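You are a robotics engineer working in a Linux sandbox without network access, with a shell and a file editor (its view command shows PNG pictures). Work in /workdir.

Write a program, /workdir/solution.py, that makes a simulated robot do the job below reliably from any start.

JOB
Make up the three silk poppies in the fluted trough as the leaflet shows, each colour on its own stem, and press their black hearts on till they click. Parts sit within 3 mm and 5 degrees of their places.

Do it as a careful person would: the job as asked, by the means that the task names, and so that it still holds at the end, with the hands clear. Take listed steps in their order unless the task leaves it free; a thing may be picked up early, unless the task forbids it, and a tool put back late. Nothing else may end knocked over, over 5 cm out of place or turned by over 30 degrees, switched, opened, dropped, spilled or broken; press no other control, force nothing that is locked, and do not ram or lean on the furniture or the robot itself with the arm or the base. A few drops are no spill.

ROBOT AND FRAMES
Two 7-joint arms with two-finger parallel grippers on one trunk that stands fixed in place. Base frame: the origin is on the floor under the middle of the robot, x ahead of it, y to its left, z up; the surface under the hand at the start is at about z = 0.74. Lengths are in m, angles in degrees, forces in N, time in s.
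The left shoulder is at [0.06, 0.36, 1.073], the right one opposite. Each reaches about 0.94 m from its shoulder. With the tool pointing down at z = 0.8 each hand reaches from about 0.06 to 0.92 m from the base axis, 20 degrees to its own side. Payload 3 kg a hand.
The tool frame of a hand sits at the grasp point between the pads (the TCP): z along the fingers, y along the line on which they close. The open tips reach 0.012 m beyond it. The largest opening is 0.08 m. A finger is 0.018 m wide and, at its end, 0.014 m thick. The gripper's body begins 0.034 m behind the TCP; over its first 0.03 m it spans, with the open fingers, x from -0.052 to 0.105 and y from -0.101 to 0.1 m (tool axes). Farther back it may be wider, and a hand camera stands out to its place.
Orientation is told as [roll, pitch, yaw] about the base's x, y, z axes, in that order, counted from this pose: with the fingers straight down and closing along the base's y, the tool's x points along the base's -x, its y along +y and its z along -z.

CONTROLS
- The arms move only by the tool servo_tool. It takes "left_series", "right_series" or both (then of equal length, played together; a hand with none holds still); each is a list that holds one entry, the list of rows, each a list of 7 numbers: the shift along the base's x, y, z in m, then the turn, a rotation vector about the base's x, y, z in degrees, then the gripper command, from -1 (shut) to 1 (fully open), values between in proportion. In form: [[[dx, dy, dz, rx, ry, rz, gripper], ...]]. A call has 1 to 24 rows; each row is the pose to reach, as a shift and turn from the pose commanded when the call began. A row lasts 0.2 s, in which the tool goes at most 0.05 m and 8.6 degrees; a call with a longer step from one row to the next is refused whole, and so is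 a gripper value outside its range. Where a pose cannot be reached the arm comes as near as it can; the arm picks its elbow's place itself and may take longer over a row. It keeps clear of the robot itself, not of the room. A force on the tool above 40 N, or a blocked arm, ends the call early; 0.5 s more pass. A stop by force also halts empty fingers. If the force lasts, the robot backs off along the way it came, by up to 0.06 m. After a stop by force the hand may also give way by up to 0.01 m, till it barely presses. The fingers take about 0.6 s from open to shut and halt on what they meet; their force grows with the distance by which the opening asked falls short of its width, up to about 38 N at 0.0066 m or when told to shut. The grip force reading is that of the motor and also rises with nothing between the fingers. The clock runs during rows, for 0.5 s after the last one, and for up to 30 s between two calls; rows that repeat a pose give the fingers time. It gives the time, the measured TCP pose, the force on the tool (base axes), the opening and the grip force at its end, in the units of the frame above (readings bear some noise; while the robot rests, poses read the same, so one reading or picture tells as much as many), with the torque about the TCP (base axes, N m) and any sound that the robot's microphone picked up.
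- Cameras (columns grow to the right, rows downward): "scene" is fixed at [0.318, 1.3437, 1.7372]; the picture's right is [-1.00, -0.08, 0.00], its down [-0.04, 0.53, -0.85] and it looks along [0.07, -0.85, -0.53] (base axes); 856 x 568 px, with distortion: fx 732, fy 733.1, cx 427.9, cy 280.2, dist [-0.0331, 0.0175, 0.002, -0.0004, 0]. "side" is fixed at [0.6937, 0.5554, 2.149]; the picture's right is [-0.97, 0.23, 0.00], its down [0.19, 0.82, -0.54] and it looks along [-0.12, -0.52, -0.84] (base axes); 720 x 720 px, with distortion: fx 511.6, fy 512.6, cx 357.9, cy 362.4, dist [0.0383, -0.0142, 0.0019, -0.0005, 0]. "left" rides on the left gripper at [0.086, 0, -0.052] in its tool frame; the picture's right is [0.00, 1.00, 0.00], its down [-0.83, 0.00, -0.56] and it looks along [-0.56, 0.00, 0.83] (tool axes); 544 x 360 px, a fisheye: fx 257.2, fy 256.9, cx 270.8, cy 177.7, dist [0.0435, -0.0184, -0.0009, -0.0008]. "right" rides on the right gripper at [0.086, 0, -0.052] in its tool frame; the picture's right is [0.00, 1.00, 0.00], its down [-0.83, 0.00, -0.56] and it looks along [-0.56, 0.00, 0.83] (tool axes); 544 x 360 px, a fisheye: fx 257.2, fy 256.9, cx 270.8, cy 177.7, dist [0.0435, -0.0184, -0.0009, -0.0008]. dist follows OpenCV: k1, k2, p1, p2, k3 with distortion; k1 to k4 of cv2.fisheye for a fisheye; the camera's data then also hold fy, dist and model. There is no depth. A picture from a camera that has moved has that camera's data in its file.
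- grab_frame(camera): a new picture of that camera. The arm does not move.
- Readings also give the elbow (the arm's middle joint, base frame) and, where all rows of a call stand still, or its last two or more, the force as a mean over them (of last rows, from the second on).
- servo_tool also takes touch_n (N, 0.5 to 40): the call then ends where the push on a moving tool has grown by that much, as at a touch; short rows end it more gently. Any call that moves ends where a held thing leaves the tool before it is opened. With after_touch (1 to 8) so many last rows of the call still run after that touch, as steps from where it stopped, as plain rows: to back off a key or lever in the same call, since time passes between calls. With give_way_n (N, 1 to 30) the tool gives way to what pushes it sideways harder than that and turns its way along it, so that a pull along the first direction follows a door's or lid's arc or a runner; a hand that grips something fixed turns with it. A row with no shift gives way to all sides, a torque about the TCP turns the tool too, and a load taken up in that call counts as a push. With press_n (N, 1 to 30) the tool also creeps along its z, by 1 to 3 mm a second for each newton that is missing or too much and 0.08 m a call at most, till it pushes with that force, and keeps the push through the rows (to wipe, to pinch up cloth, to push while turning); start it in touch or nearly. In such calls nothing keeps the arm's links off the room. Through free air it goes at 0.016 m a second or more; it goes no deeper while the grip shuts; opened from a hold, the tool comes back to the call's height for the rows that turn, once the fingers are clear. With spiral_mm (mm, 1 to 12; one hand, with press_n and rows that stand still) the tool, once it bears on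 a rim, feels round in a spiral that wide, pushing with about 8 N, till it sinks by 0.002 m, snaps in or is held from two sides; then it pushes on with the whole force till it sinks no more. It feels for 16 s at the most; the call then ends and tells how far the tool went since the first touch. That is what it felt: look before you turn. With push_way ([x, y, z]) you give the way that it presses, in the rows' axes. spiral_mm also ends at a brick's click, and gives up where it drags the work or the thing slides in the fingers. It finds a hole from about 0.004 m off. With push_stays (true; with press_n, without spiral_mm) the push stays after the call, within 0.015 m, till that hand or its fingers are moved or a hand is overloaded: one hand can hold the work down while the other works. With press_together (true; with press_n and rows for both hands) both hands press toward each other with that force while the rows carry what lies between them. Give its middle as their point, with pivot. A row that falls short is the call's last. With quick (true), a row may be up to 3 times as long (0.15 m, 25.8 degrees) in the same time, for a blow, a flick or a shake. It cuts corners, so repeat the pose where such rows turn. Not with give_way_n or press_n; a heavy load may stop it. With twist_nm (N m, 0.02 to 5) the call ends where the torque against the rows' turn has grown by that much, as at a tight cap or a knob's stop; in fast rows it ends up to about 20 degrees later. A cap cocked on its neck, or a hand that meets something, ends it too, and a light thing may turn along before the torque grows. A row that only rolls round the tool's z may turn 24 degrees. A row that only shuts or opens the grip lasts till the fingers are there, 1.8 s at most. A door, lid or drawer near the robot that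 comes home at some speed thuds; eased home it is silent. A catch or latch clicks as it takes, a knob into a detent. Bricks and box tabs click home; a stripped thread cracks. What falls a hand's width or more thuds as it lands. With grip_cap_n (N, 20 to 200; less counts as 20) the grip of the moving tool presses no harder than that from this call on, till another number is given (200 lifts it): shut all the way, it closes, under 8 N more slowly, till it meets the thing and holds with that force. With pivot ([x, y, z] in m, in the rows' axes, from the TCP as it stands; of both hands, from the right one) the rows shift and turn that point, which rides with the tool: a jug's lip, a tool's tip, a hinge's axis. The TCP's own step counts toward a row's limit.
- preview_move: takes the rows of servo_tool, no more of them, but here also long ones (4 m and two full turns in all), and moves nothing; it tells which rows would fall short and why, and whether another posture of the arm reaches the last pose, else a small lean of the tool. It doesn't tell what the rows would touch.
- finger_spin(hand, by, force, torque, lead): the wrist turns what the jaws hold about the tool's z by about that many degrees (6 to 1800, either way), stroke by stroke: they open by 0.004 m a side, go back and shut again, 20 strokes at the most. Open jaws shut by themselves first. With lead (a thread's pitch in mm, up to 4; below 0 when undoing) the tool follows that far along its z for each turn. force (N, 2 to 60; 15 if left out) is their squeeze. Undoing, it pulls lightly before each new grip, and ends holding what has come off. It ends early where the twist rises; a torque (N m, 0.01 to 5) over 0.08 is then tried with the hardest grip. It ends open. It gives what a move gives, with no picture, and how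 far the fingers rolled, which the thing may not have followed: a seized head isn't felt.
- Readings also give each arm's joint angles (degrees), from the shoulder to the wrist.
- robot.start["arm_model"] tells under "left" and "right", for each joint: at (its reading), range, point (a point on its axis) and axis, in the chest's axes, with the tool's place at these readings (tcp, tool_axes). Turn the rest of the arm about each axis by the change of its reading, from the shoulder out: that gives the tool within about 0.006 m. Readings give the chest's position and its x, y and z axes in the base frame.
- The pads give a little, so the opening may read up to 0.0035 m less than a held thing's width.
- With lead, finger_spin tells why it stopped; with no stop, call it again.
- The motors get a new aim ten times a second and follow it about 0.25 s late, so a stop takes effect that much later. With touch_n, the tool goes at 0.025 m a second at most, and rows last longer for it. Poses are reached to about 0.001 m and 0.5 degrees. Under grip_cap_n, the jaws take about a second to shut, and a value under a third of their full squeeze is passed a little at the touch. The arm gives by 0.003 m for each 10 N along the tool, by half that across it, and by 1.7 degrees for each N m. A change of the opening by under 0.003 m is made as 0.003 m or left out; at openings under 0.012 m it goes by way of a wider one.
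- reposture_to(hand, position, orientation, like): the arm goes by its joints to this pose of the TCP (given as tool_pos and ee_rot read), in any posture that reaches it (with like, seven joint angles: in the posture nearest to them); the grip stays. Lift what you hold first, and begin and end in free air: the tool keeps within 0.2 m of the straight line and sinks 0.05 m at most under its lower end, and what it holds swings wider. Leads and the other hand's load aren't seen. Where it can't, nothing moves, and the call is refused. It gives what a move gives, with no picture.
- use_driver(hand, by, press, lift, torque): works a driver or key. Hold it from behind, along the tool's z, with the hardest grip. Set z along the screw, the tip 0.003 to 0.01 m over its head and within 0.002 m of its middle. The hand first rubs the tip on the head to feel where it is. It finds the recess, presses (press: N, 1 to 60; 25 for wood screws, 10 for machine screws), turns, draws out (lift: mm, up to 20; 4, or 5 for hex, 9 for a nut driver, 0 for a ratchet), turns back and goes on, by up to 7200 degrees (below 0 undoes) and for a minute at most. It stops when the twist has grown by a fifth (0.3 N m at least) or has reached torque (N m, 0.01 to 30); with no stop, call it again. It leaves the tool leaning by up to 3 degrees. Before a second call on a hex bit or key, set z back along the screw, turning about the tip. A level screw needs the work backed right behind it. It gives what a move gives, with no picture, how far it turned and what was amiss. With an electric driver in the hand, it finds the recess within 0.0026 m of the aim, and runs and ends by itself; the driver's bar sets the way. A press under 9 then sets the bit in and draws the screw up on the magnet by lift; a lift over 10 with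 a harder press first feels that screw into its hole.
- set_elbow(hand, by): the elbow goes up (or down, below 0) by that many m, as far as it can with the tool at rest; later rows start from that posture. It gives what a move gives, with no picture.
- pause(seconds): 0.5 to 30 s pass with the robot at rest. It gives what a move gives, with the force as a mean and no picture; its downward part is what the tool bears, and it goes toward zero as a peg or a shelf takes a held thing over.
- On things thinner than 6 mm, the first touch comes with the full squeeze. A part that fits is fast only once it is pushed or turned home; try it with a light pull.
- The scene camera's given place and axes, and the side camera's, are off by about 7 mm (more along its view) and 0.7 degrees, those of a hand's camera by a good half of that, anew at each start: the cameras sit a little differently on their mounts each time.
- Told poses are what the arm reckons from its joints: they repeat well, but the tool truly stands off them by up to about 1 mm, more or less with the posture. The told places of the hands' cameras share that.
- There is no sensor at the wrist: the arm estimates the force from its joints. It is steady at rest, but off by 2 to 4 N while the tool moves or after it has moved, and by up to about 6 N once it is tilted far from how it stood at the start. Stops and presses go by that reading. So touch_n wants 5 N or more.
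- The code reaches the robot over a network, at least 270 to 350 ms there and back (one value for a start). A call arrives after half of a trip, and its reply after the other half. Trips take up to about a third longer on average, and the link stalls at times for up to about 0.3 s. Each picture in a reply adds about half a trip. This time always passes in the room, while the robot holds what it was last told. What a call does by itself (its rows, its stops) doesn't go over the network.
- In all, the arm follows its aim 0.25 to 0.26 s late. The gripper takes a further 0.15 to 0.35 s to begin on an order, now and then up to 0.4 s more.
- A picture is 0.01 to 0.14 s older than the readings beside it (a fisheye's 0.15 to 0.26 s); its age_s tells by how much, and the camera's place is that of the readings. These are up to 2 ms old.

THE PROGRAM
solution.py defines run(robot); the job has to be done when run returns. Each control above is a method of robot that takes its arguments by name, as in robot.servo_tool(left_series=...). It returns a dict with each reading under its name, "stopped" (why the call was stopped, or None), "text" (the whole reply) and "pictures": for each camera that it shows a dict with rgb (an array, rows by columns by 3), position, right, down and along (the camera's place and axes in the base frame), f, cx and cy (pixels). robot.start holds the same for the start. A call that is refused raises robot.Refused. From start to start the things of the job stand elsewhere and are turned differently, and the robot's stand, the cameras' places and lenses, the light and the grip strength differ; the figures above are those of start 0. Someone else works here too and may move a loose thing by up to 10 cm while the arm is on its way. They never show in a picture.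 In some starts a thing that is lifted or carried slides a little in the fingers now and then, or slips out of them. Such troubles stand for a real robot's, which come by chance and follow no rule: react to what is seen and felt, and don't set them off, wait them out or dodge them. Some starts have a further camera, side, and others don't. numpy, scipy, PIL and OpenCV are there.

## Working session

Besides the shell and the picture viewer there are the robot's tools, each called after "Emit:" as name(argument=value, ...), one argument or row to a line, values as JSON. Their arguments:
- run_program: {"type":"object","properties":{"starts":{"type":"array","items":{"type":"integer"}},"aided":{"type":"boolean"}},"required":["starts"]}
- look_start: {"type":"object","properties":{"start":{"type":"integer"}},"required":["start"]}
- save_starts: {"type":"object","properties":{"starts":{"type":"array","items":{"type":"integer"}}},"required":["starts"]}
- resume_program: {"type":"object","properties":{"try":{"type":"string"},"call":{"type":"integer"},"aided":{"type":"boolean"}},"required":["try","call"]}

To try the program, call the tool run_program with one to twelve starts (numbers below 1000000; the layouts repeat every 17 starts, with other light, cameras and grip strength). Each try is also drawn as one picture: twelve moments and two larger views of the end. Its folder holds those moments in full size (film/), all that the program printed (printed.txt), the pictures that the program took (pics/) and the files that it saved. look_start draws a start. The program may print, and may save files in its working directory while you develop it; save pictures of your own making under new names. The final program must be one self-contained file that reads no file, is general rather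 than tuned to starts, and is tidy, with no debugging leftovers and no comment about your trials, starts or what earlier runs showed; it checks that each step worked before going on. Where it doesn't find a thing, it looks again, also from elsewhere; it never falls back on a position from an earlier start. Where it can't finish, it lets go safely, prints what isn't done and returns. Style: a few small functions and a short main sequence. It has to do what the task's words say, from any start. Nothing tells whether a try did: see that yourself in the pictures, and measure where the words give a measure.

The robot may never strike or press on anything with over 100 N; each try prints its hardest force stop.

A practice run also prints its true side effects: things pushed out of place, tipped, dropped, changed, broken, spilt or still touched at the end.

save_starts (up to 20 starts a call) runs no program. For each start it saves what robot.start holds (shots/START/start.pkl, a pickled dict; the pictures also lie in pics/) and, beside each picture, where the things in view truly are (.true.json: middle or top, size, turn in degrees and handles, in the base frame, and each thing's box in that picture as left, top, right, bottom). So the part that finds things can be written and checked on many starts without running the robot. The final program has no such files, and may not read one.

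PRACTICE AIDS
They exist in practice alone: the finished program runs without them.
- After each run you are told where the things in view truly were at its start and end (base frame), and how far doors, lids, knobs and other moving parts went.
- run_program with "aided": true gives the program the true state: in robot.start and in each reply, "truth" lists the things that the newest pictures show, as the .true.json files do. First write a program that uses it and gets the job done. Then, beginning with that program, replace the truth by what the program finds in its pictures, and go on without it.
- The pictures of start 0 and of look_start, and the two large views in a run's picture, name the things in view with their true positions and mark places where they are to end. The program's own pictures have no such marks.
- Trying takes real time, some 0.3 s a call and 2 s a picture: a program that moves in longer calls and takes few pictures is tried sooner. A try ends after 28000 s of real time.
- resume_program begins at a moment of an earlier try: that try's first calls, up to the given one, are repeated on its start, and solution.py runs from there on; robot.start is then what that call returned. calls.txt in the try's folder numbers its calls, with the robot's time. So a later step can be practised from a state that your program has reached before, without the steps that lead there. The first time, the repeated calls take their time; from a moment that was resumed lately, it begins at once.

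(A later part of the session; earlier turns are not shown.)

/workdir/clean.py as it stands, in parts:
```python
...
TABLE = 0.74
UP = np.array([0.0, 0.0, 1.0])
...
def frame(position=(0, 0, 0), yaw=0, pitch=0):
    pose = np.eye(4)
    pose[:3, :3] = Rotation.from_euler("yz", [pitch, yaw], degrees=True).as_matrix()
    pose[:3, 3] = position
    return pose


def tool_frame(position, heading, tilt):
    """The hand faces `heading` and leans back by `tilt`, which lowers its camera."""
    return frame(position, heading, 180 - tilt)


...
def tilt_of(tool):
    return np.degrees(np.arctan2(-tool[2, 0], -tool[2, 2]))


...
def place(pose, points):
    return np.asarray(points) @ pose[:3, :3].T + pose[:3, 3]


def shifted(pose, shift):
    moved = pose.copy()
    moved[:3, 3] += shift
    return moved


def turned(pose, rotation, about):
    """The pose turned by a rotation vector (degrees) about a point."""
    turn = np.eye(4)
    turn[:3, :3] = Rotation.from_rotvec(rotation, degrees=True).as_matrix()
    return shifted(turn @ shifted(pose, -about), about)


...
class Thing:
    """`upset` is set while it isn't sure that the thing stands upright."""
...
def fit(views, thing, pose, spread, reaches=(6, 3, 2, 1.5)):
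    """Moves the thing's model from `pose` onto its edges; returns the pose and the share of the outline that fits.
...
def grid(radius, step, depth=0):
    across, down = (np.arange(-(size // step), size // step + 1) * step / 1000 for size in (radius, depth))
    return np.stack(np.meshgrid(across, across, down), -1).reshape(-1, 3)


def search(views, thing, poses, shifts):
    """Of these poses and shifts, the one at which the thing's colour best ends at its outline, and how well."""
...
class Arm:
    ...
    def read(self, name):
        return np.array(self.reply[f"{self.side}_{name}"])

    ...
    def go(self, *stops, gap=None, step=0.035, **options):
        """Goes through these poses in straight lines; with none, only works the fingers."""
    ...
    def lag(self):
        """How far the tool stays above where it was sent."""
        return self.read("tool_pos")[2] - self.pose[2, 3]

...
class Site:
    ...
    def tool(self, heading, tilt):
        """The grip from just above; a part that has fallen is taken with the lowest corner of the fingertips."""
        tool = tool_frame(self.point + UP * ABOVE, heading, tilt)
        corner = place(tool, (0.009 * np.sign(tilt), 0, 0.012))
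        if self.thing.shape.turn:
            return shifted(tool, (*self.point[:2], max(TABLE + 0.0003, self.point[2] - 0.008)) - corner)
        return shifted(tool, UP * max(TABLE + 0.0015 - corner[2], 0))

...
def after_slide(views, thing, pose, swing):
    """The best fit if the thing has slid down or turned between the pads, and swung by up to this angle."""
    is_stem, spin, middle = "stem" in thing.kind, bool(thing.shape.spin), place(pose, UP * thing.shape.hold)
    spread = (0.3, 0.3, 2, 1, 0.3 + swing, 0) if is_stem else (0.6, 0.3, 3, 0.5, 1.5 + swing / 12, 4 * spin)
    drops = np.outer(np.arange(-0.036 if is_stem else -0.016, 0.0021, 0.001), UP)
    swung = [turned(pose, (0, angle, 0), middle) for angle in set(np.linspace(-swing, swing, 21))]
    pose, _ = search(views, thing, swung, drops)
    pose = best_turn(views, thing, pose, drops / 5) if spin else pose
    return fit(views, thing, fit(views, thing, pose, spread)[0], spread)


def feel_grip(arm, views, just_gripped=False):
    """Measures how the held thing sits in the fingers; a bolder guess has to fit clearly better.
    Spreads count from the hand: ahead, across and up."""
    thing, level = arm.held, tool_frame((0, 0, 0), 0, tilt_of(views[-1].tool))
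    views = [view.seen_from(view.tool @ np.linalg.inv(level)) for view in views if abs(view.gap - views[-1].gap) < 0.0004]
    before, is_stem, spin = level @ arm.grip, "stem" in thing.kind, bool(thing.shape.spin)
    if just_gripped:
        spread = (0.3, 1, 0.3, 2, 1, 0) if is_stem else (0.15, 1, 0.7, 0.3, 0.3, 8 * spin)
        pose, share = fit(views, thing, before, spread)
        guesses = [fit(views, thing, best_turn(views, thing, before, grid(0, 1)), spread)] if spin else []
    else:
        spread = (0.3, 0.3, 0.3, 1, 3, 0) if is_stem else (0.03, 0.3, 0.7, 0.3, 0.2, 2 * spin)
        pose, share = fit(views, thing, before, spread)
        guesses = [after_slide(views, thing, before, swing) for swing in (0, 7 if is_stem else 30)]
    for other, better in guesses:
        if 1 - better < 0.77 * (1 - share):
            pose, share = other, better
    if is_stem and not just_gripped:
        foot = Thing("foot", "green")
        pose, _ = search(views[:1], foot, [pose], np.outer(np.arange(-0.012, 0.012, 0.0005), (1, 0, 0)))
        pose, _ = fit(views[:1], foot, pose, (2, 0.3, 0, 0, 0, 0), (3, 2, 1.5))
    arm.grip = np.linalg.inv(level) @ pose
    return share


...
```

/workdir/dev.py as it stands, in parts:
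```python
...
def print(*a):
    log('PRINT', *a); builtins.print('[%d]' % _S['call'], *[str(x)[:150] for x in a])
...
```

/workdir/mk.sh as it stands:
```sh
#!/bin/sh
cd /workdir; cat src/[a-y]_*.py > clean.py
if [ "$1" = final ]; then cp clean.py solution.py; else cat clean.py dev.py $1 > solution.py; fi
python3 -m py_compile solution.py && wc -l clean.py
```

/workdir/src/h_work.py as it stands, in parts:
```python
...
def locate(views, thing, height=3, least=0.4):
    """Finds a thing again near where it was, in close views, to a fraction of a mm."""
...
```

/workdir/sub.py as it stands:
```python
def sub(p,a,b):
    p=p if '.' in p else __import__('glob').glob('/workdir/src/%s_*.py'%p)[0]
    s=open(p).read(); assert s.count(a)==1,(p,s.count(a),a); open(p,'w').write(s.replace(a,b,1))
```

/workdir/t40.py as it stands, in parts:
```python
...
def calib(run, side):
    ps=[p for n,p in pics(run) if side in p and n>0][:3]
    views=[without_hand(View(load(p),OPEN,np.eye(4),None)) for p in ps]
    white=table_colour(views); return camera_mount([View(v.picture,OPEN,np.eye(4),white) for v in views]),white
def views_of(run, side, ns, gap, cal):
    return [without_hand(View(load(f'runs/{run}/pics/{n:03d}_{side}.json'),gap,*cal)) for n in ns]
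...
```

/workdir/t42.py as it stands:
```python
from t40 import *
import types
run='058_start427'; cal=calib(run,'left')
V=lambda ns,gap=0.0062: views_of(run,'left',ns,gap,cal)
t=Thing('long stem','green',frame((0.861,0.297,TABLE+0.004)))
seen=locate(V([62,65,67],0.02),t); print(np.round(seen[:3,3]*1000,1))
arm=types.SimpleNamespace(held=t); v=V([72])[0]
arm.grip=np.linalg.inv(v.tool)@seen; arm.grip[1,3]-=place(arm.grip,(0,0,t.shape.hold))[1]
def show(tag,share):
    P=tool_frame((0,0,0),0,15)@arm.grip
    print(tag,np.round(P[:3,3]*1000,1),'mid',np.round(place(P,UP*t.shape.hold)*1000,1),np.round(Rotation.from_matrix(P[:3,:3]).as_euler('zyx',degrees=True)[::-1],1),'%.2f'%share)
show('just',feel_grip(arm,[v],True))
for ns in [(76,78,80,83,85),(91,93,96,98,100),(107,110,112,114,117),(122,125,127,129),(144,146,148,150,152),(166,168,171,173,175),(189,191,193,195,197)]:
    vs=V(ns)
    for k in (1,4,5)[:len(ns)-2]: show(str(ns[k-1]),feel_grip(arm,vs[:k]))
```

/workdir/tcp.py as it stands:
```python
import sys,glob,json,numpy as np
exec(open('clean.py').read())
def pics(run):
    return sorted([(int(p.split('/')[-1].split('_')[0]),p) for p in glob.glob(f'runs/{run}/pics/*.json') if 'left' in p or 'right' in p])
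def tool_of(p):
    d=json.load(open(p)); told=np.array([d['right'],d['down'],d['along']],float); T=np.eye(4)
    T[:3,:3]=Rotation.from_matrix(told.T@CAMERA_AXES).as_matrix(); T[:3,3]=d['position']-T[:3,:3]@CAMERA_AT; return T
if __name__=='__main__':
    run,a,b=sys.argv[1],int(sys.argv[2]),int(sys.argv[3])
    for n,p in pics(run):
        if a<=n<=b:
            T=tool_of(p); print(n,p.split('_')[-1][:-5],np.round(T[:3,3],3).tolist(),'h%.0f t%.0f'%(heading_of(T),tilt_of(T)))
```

```bash
cd /workdir && cp clean.py bak/clean_before14.py && cat > e6.py <<'E'
from sub import sub
sub('h','''    is_stem, spin, middle = "stem" in thing.kind, bool(thing.shape.spin), place(pose, UP * thing.shape.hold)
    spread = (0.3, 0.3, 2, 1, 0.3 + swing, 0) if is_stem else (0.6, 0.3, 3, 0.5, 1.5 + swing / 12, 4 * spin)
''','''    is_stem, spin, middle = "stem" in thing.kind, bool(thing.shape.spin), place(pose, UP * thing.shape.hold)
    spread = ((0.03, 0.3, 2, 1, 0.3 + swing, 0) if is_stem else (0.03, 0.3, 3, 0.3, 0.2, 4) if thing.shape.spin == 72
              else (0.6, 0.3, 3, 0.5, 1.5 + swing / 12, 4 * spin))
''')
sub('h','''def feel_grip(arm, views, just_gripped=False):
    """Measures how the held thing sits in the fingers; a bolder guess has to fit clearly better.
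    Spreads count from the hand: ahead, across and up."""''','''def swung_to_foot(view, stem, pose):
    """The stem's pose, swung about the grip till its foot is where it is seen."""
    foot, hold = Thing("foot", "green"), stem.shape.hold
    seen, _ = search([view], foot, [pose], np.outer(np.arange(-0.012, 0.012, 0.0005), (1, 0, 0)))
    seen, _ = fit([view], foot, seen, (2, 0.3, 0, 0, 0, 0), (3, 2, 1.5))
    return turned(pose, np.degrees(np.cross((seen - pose)[:3, 3], UP) / hold), place(pose, UP * hold))


def feel_grip(arm, views, just_gripped=False):
    """Measures how the held thing sits in the fingers; a bolder guess has to fit clearly better. Petals, held by
    their wide rim, slide but don't swing. Spreads count from the hand: ahead, across and up."""''')
sub('h','''        spread = (0.3, 0.3, 0.3, 1, 3, 0) if is_stem else (0.03, 0.3, 0.7, 0.3, 0.2, 2 * spin)
        pose, share = fit(views, thing, before, spread)
        guesses = [after_slide(views, thing, before, swing) for swing in (0, 7 if is_stem else 30)]
''','''        spread = (0.03, 0.3, 0.3, 1, 3, 0) if is_stem else (0.03, 0.3, 0.7, 0.3, 0.2, 2 * spin)
        pose, share = fit(views, thing, before, spread)
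        swings = [0, 7] if is_stem else [0] if thing.shape.spin == 72 else [0, 30]
        guesses = [after_slide(views, thing, before, swing) for swing in swings]
''')
sub('h','''    if is_stem and not just_gripped:
        foot = Thing("foot", "green")
        pose, _ = search(views[:1], foot, [pose], np.outer(np.arange(-0.012, 0.012, 0.0005), (1, 0, 0)))
        pose, _ = fit(views[:1], foot, pose, (2, 0.3, 0, 0, 0, 0), (3, 2, 1.5))
    arm.grip = np.linalg.inv(level) @ pose
''','''    arm.grip = np.linalg.inv(level) @ (swung_to_foot(views[0], thing, pose) if is_stem and not just_gripped else pose)
''')
E
python3 e6.py && ./mk.sh final && OMP_NUM_THREADS=1 python3 t42.py
```

```text
1694 clean.py
[861.5 302.  743.5]
just [   2.2    3.8 -165.5] mid [ 0.1  0.  -7.6] [ 1.4 -0.8  3.9] 0.91
76 [   0.    -0.2 -165.6] mid [ 0.1 -0.  -7.6] [-0.   0.   3.9] 0.78
83 [   0.    -0.2 -165.7] mid [ 0.1 -0.  -7.7] [-0.1  0.   3.9] 0.87
85 [ 1.000e-01 -2.000e-01 -1.657e+02] mid [ 0.1 -0.  -7.7] [-0.   0.   3.9] 0.87
91 [  -0.3   -0.2 -165.7] mid [ 0.1 -0.  -7.7] [-0.   0.2  3.9] 0.81
98 [  -0.3   -0.2 -165.7] mid [ 0.1 -0.1 -7.7] [-0.   0.2  3.9] 0.88
100 [  -0.3   -0.2 -165.7] mid [ 0.1 -0.  -7.7] [-0.   0.2  3.9] 0.87
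107 [   1.1   -1.  -165.6] mid [ 0.1 -0.  -7.6] [-0.4 -0.4  3.8] 0.77
114 [   1.2   -0.9 -165.7] mid [ 0.1 -0.  -7.7] [-0.3 -0.4  3.8] 0.83
117 [   1.2   -0.8 -165.6] mid [ 0.1 -0.  -7.6] [-0.3 -0.4  3.8] 0.84
122 [ 5.000e-01 -1.000e-01 -1.656e+02] mid [ 0.1 -0.  -7.6] [-0.  -0.1  3.9] 0.79
129 [ 5.000e-01 -1.000e-01 -1.656e+02] mid [ 0.1 -0.  -7.6] [-0.  -0.2  3.9] 0.81
144 [   0.5   -0.2 -165.6] mid [ 0.1 -0.  -7.6] [-0.  -0.1  3.9] 0.79
150 [   0.4   -0.2 -165.5] mid [ 0.1 -0.  -7.5] [-0.  -0.1  3.9] 0.86
152 [   0.4   -0.2 -165.5] mid [ 0.1 -0.1 -7.5] [-0.  -0.1  3.9] 0.86
166 [  -2.7   -0.3 -165.5] mid [ 0.1 -0.1 -7.5] [-0.1  1.   3.9] 0.74
173 [  -2.8   -0.2 -165.4] mid [ 0.1 -0.1 -7.4] [-0.1  1.   3.9] 0.84
175 [  -2.8   -0.2 -165.4] mid [ 0.1 -0.  -7.4] [-0.1  1.   3.9] 0.85
189 [  -5.6   -0.3 -165.3] mid [ 0.1 -0.  -7.4] [-0.1  2.1  3.9] 0.76
195 [  -5.6   -0.3 -165.2] mid [ 0.1 -0.  -7.3] [-0.1  2.1  3.9] 0.86
197 [  -5.6   -0.3 -165.1] mid [ 0.1 -0.  -7.2] [-0.1  2.1  3.9] 0.85
```

```bash
cd /workdir && cat > e7.py <<'E'
from sub import sub
sub('h','''        (thread if site.flower else set_down)(bench, arm, site, pose)
    except Trouble:''','''        (thread if site.flower else set_down)(bench, arm, site, pose)
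        if thing.kind == "heart":  # fingertips that bear on the cup's rim as they open can hook it
            arm.go(shifted(arm.pose, UP * (arm.lag() + 0.0005)))
    except Trouble:''')
E
python3 e7.py && ./mk.sh final && cat > t43.py <<'E'
from t40 import *
import types,sys
old={}; exec(open('bak/clean_before14.py').read(),old)
def chain(run,side,kind,colour,looks,just,rounds,gap,z):
    cal=calib(run,side); V=lambda ns,g=gap: views_of(run,side,ns,g,cal)
    v=V([just])[0]
    t=Thing(kind,colour,frame((*v.tool[:2,3],z)))
    lv=V(looks,gap+0.013)
    if kind=='cup': t.pose=max((search(lv,t,[t.pose@frame(yaw=y)],grid(4,1.3)) for y in range(0,72,12)),key=lambda r:r[1])[0]
    seen=locate(lv,t,least=0)
    for name,f in (('old',old['feel_grip']),('new',feel_grip)):
        arm=types.SimpleNamespace(held=t)
        arm.grip=np.linalg.inv(v.tool)@seen; arm.grip[1,3]-=place(arm.grip,(0,0,t.shape.hold))[1]
        f(arm,[v],True); out=''
        for ns in rounds:
            vs=V(ns)
            for k in ((1,4,5) if 'stem' in kind else (3,4)): sh=f(arm,vs[:k])
            P=tool_frame((0,0,0),0,tilt_of(v.tool))@arm.grip
            out+=' | %s lean %.1f %.2f'%(np.round(P[:3,3]*1000,1),Rotation.from_matrix(P[:3,:3]).as_euler('zyx',degrees=True)[1],sh)
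        print(run,kind,name,out,flush=True)
if sys.argv[1]=='stem':
    for s in range(424,436):
        run=f'058_start{s}'; P=[(n,p,tool_of(p)) for n,p in pics(run) if n<140]
        for kind,z in (('long stem',0.909),):
            k=[i for i,(n,p,T) in enumerate(P) if abs(T[2,3]-z)<0.002 and T[0,3]>0.8][0]
            side='left' if 'left' in P[k][1] else 'right'
            chain(run,side,kind,'green',[n for n,_,_ in P[k-3:k]],P[k][0],[[n for n,_,_ in P[k+1:k+6]]],0.0062,TABLE+0.004)
E
python3 tcp.py 058_start425 575 660 | paste - - -;  python3 tcp.py 058_start426 540 625 | paste - - -; OMP_NUM_THREADS=1 timeout 400 python3 t43.py stem
```

```text
1696 clean.py
575 right [0.709, -0.137, 0.983] h19 t15	577 right [0.673, -0.033, 0.983] h19 t15	579 right [0.683, -0.059, 1.046] h19 t15
581 right [0.648, 0.047, 1.046] h19 t15	583 right [0.652, -0.233, 0.862] h19 t15	585 right [0.614, -0.21, 0.799] h19 t15
587 right [0.637, -0.276, 0.798] h20 t15	591 right [0.625, -0.241, 0.764] h19 t15	594 right [0.773, 0.043, 1.078] h40 t15
596 right [0.727, 0.051, 1.014] h40 t15	598 right [0.773, -0.002, 1.013] h40 t15	601 right [0.749, 0.023, 0.986] h39 t15
612 right [0.771, 0.042, 1.079] h38 t14	614 right [0.726, 0.05, 1.015] h38 t14	616 right [0.77, -0.004, 1.014] h38 t14
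618 right [0.745, 0.021, 0.988] h39 t13	647 right [0.772, 0.042, 1.079] h38 t13	650 right [0.725, 0.05, 1.015] h38 t13
652 right [0.768, -0.005, 1.015] h38 t13	654 right [0.746, 0.021, 0.987] h38 t13	
540 left [0.704, -0.035, 0.986] h14 t15	543 right [0.745, -0.203, 1.017] h14 t15	545 right [0.719, -0.095, 1.015] h14 t15
548 right [0.704, -0.394, 0.86] h-42 t10	551 right [0.702, -0.345, 0.798] h-42 t10	553 right [0.655, -0.398, 0.799] h-42 t10
557 right [0.678, -0.372, 0.763] h-42 t10	560 right [0.816, -0.1, 1.045] h68 t10	562 right [0.789, -0.113, 0.982] h68 t10
564 right [0.84, -0.143, 0.983] h68 t10	566 right [0.82, -0.127, 0.955] h68 t10	577 right [0.814, -0.1, 1.044] h67 t8
579 right [0.788, -0.115, 0.983] h67 t8	581 right [0.84, -0.145, 0.985] h68 t9	583 right [0.818, -0.128, 0.957] h67 t8
613 right [0.813, -0.101, 1.045] h67 t8	615 right [0.787, -0.116, 0.983] h67 t8	617 right [0.84, -0.146, 0.985] h67 t8
619 right [0.817, -0.13, 0.957] h67 t8		
058_start424 long stem old  | [ 1.000e-01 -3.000e-01 -1.642e+02] lean -1.9 0.87
058_start424 long stem new  | [   0.3   -0.3 -164.7] lean -0.0 0.87
058_start425 long stem old  | [-3.000e-01 -1.000e-01 -1.658e+02] lean -2.1 0.83
058_start425 long stem new  | [  -0.4   -0.2 -166. ] lean 0.2 0.83
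058_start426 long stem old  | [ 1.000e-01 -3.000e-01 -1.646e+02] lean -2.3 0.86
058_start426 long stem new  | [   0.2   -0.3 -164.9] lean 0.1 0.86
058_start427 long stem old  | [  -0.3   -0.2 -165.2] lean -1.3 0.87
058_start427 long stem new  | [-1.000e-01 -2.000e-01 -1.656e+02] lean 0.1 0.87
058_start428 long stem old  | [-1.000e-01 -3.000e-01 -1.653e+02] lean -1.6 0.84
058_start428 long stem new  | [  -0.    -0.3 -165.6] lean 0.1 0.82
058_start429 long stem old  | [  -0.5    0.2 -166. ] lean -1.5 0.81
058_start429 long stem new  | [  -0.3    0.2 -166.2] lean 0.3 0.82
058_start430 long stem old  | [  -1.8   -0.3 -164.4] lean -1.8 0.84
058_start430 long stem new  | [  -1.6   -0.3 -164.9] lean 0.7 0.85
058_start431 long stem old  | [-1.800e+00 -1.000e-01 -1.649e+02] lean -1.7 0.85
058_start431 long stem new  | [-1.700e+00 -1.000e-01 -1.653e+02] lean 0.7 0.83
058_start432 long stem old  | [   0.4   -0.4 -164.3] lean -2.5 0.88
058_start432 long stem new  | [   0.6   -0.4 -164.8] lean -0.2 0.88
058_start433 long stem old  | [  -1.    -0.2 -166.3] lean -0.2 0.85
058_start433 long stem new  | [  -1.    -0.2 -166.4] lean 0.4 0.86
058_start434 long stem old  | [  -2.    -0.2 -163.4] lean -2.2 0.83
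058_start434 long stem new  | [  -1.8   -0.2 -163.9] lean 0.6 0.83
058_start435 long stem old  | [  -0.8   -0.3 -165.3] lean 0.1 0.88
058_start435 long stem new  | [  -0.7   -0.3 -165.6] lean 0.5 0.87
```

```bash
cd /workdir && cat >> t43.py <<'E'
else:
    np.set_printoptions(suppress=True)
    chain('058_start425','right','cup','cream',[583,585,587],591,[[594,596,598,601],[612,614,616,618],[647,650,652,654]],0.036,TABLE)
    chain('058_start426','right','cup','blue',[548,551,553],557,[[560,562,564,566],[577,579,581,583],[613,615,617,619]],0.036,TABLE)
E
OMP_NUM_THREADS=1 timeout 400 python3 t43.py cup; awk 'length>125' clean.py
```

```text
058_start425 cup old  | [  3.1  -0.1 -25.2] lean -0.9 0.72 | [  5.   -0.2 -26. ] lean -1.9 0.76 | [  5.   -0.2 -26. ] lean -1.9 0.73
058_start425 cup new  | [  0.4   0.  -24.3] lean 0.0 0.55 | [  0.4   0.1 -24.3] lean 0.1 0.54 | [  0.3  -0.2 -24.3] lean 0.3 0.54
058_start426 cup old  | [  3.7   0.4 -24.4] lean -1.7 0.71 | [  3.7   0.3 -24.4] lean -1.7 0.71 | [  5.2   0.4 -25.1] lean -2.2 0.72
058_start426 cup new  | [  0.6   0.1 -23.4] lean -0.1 0.55 | [  0.6   0.1 -23.4] lean -0.2 0.57 | [  0.7   0.  -23.4] lean -0.3 0.55
```

```bash
cd /workdir && cp solution.py bak/final_059.py && cmp solution.py clean.py && echo same
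```

```text
same
```

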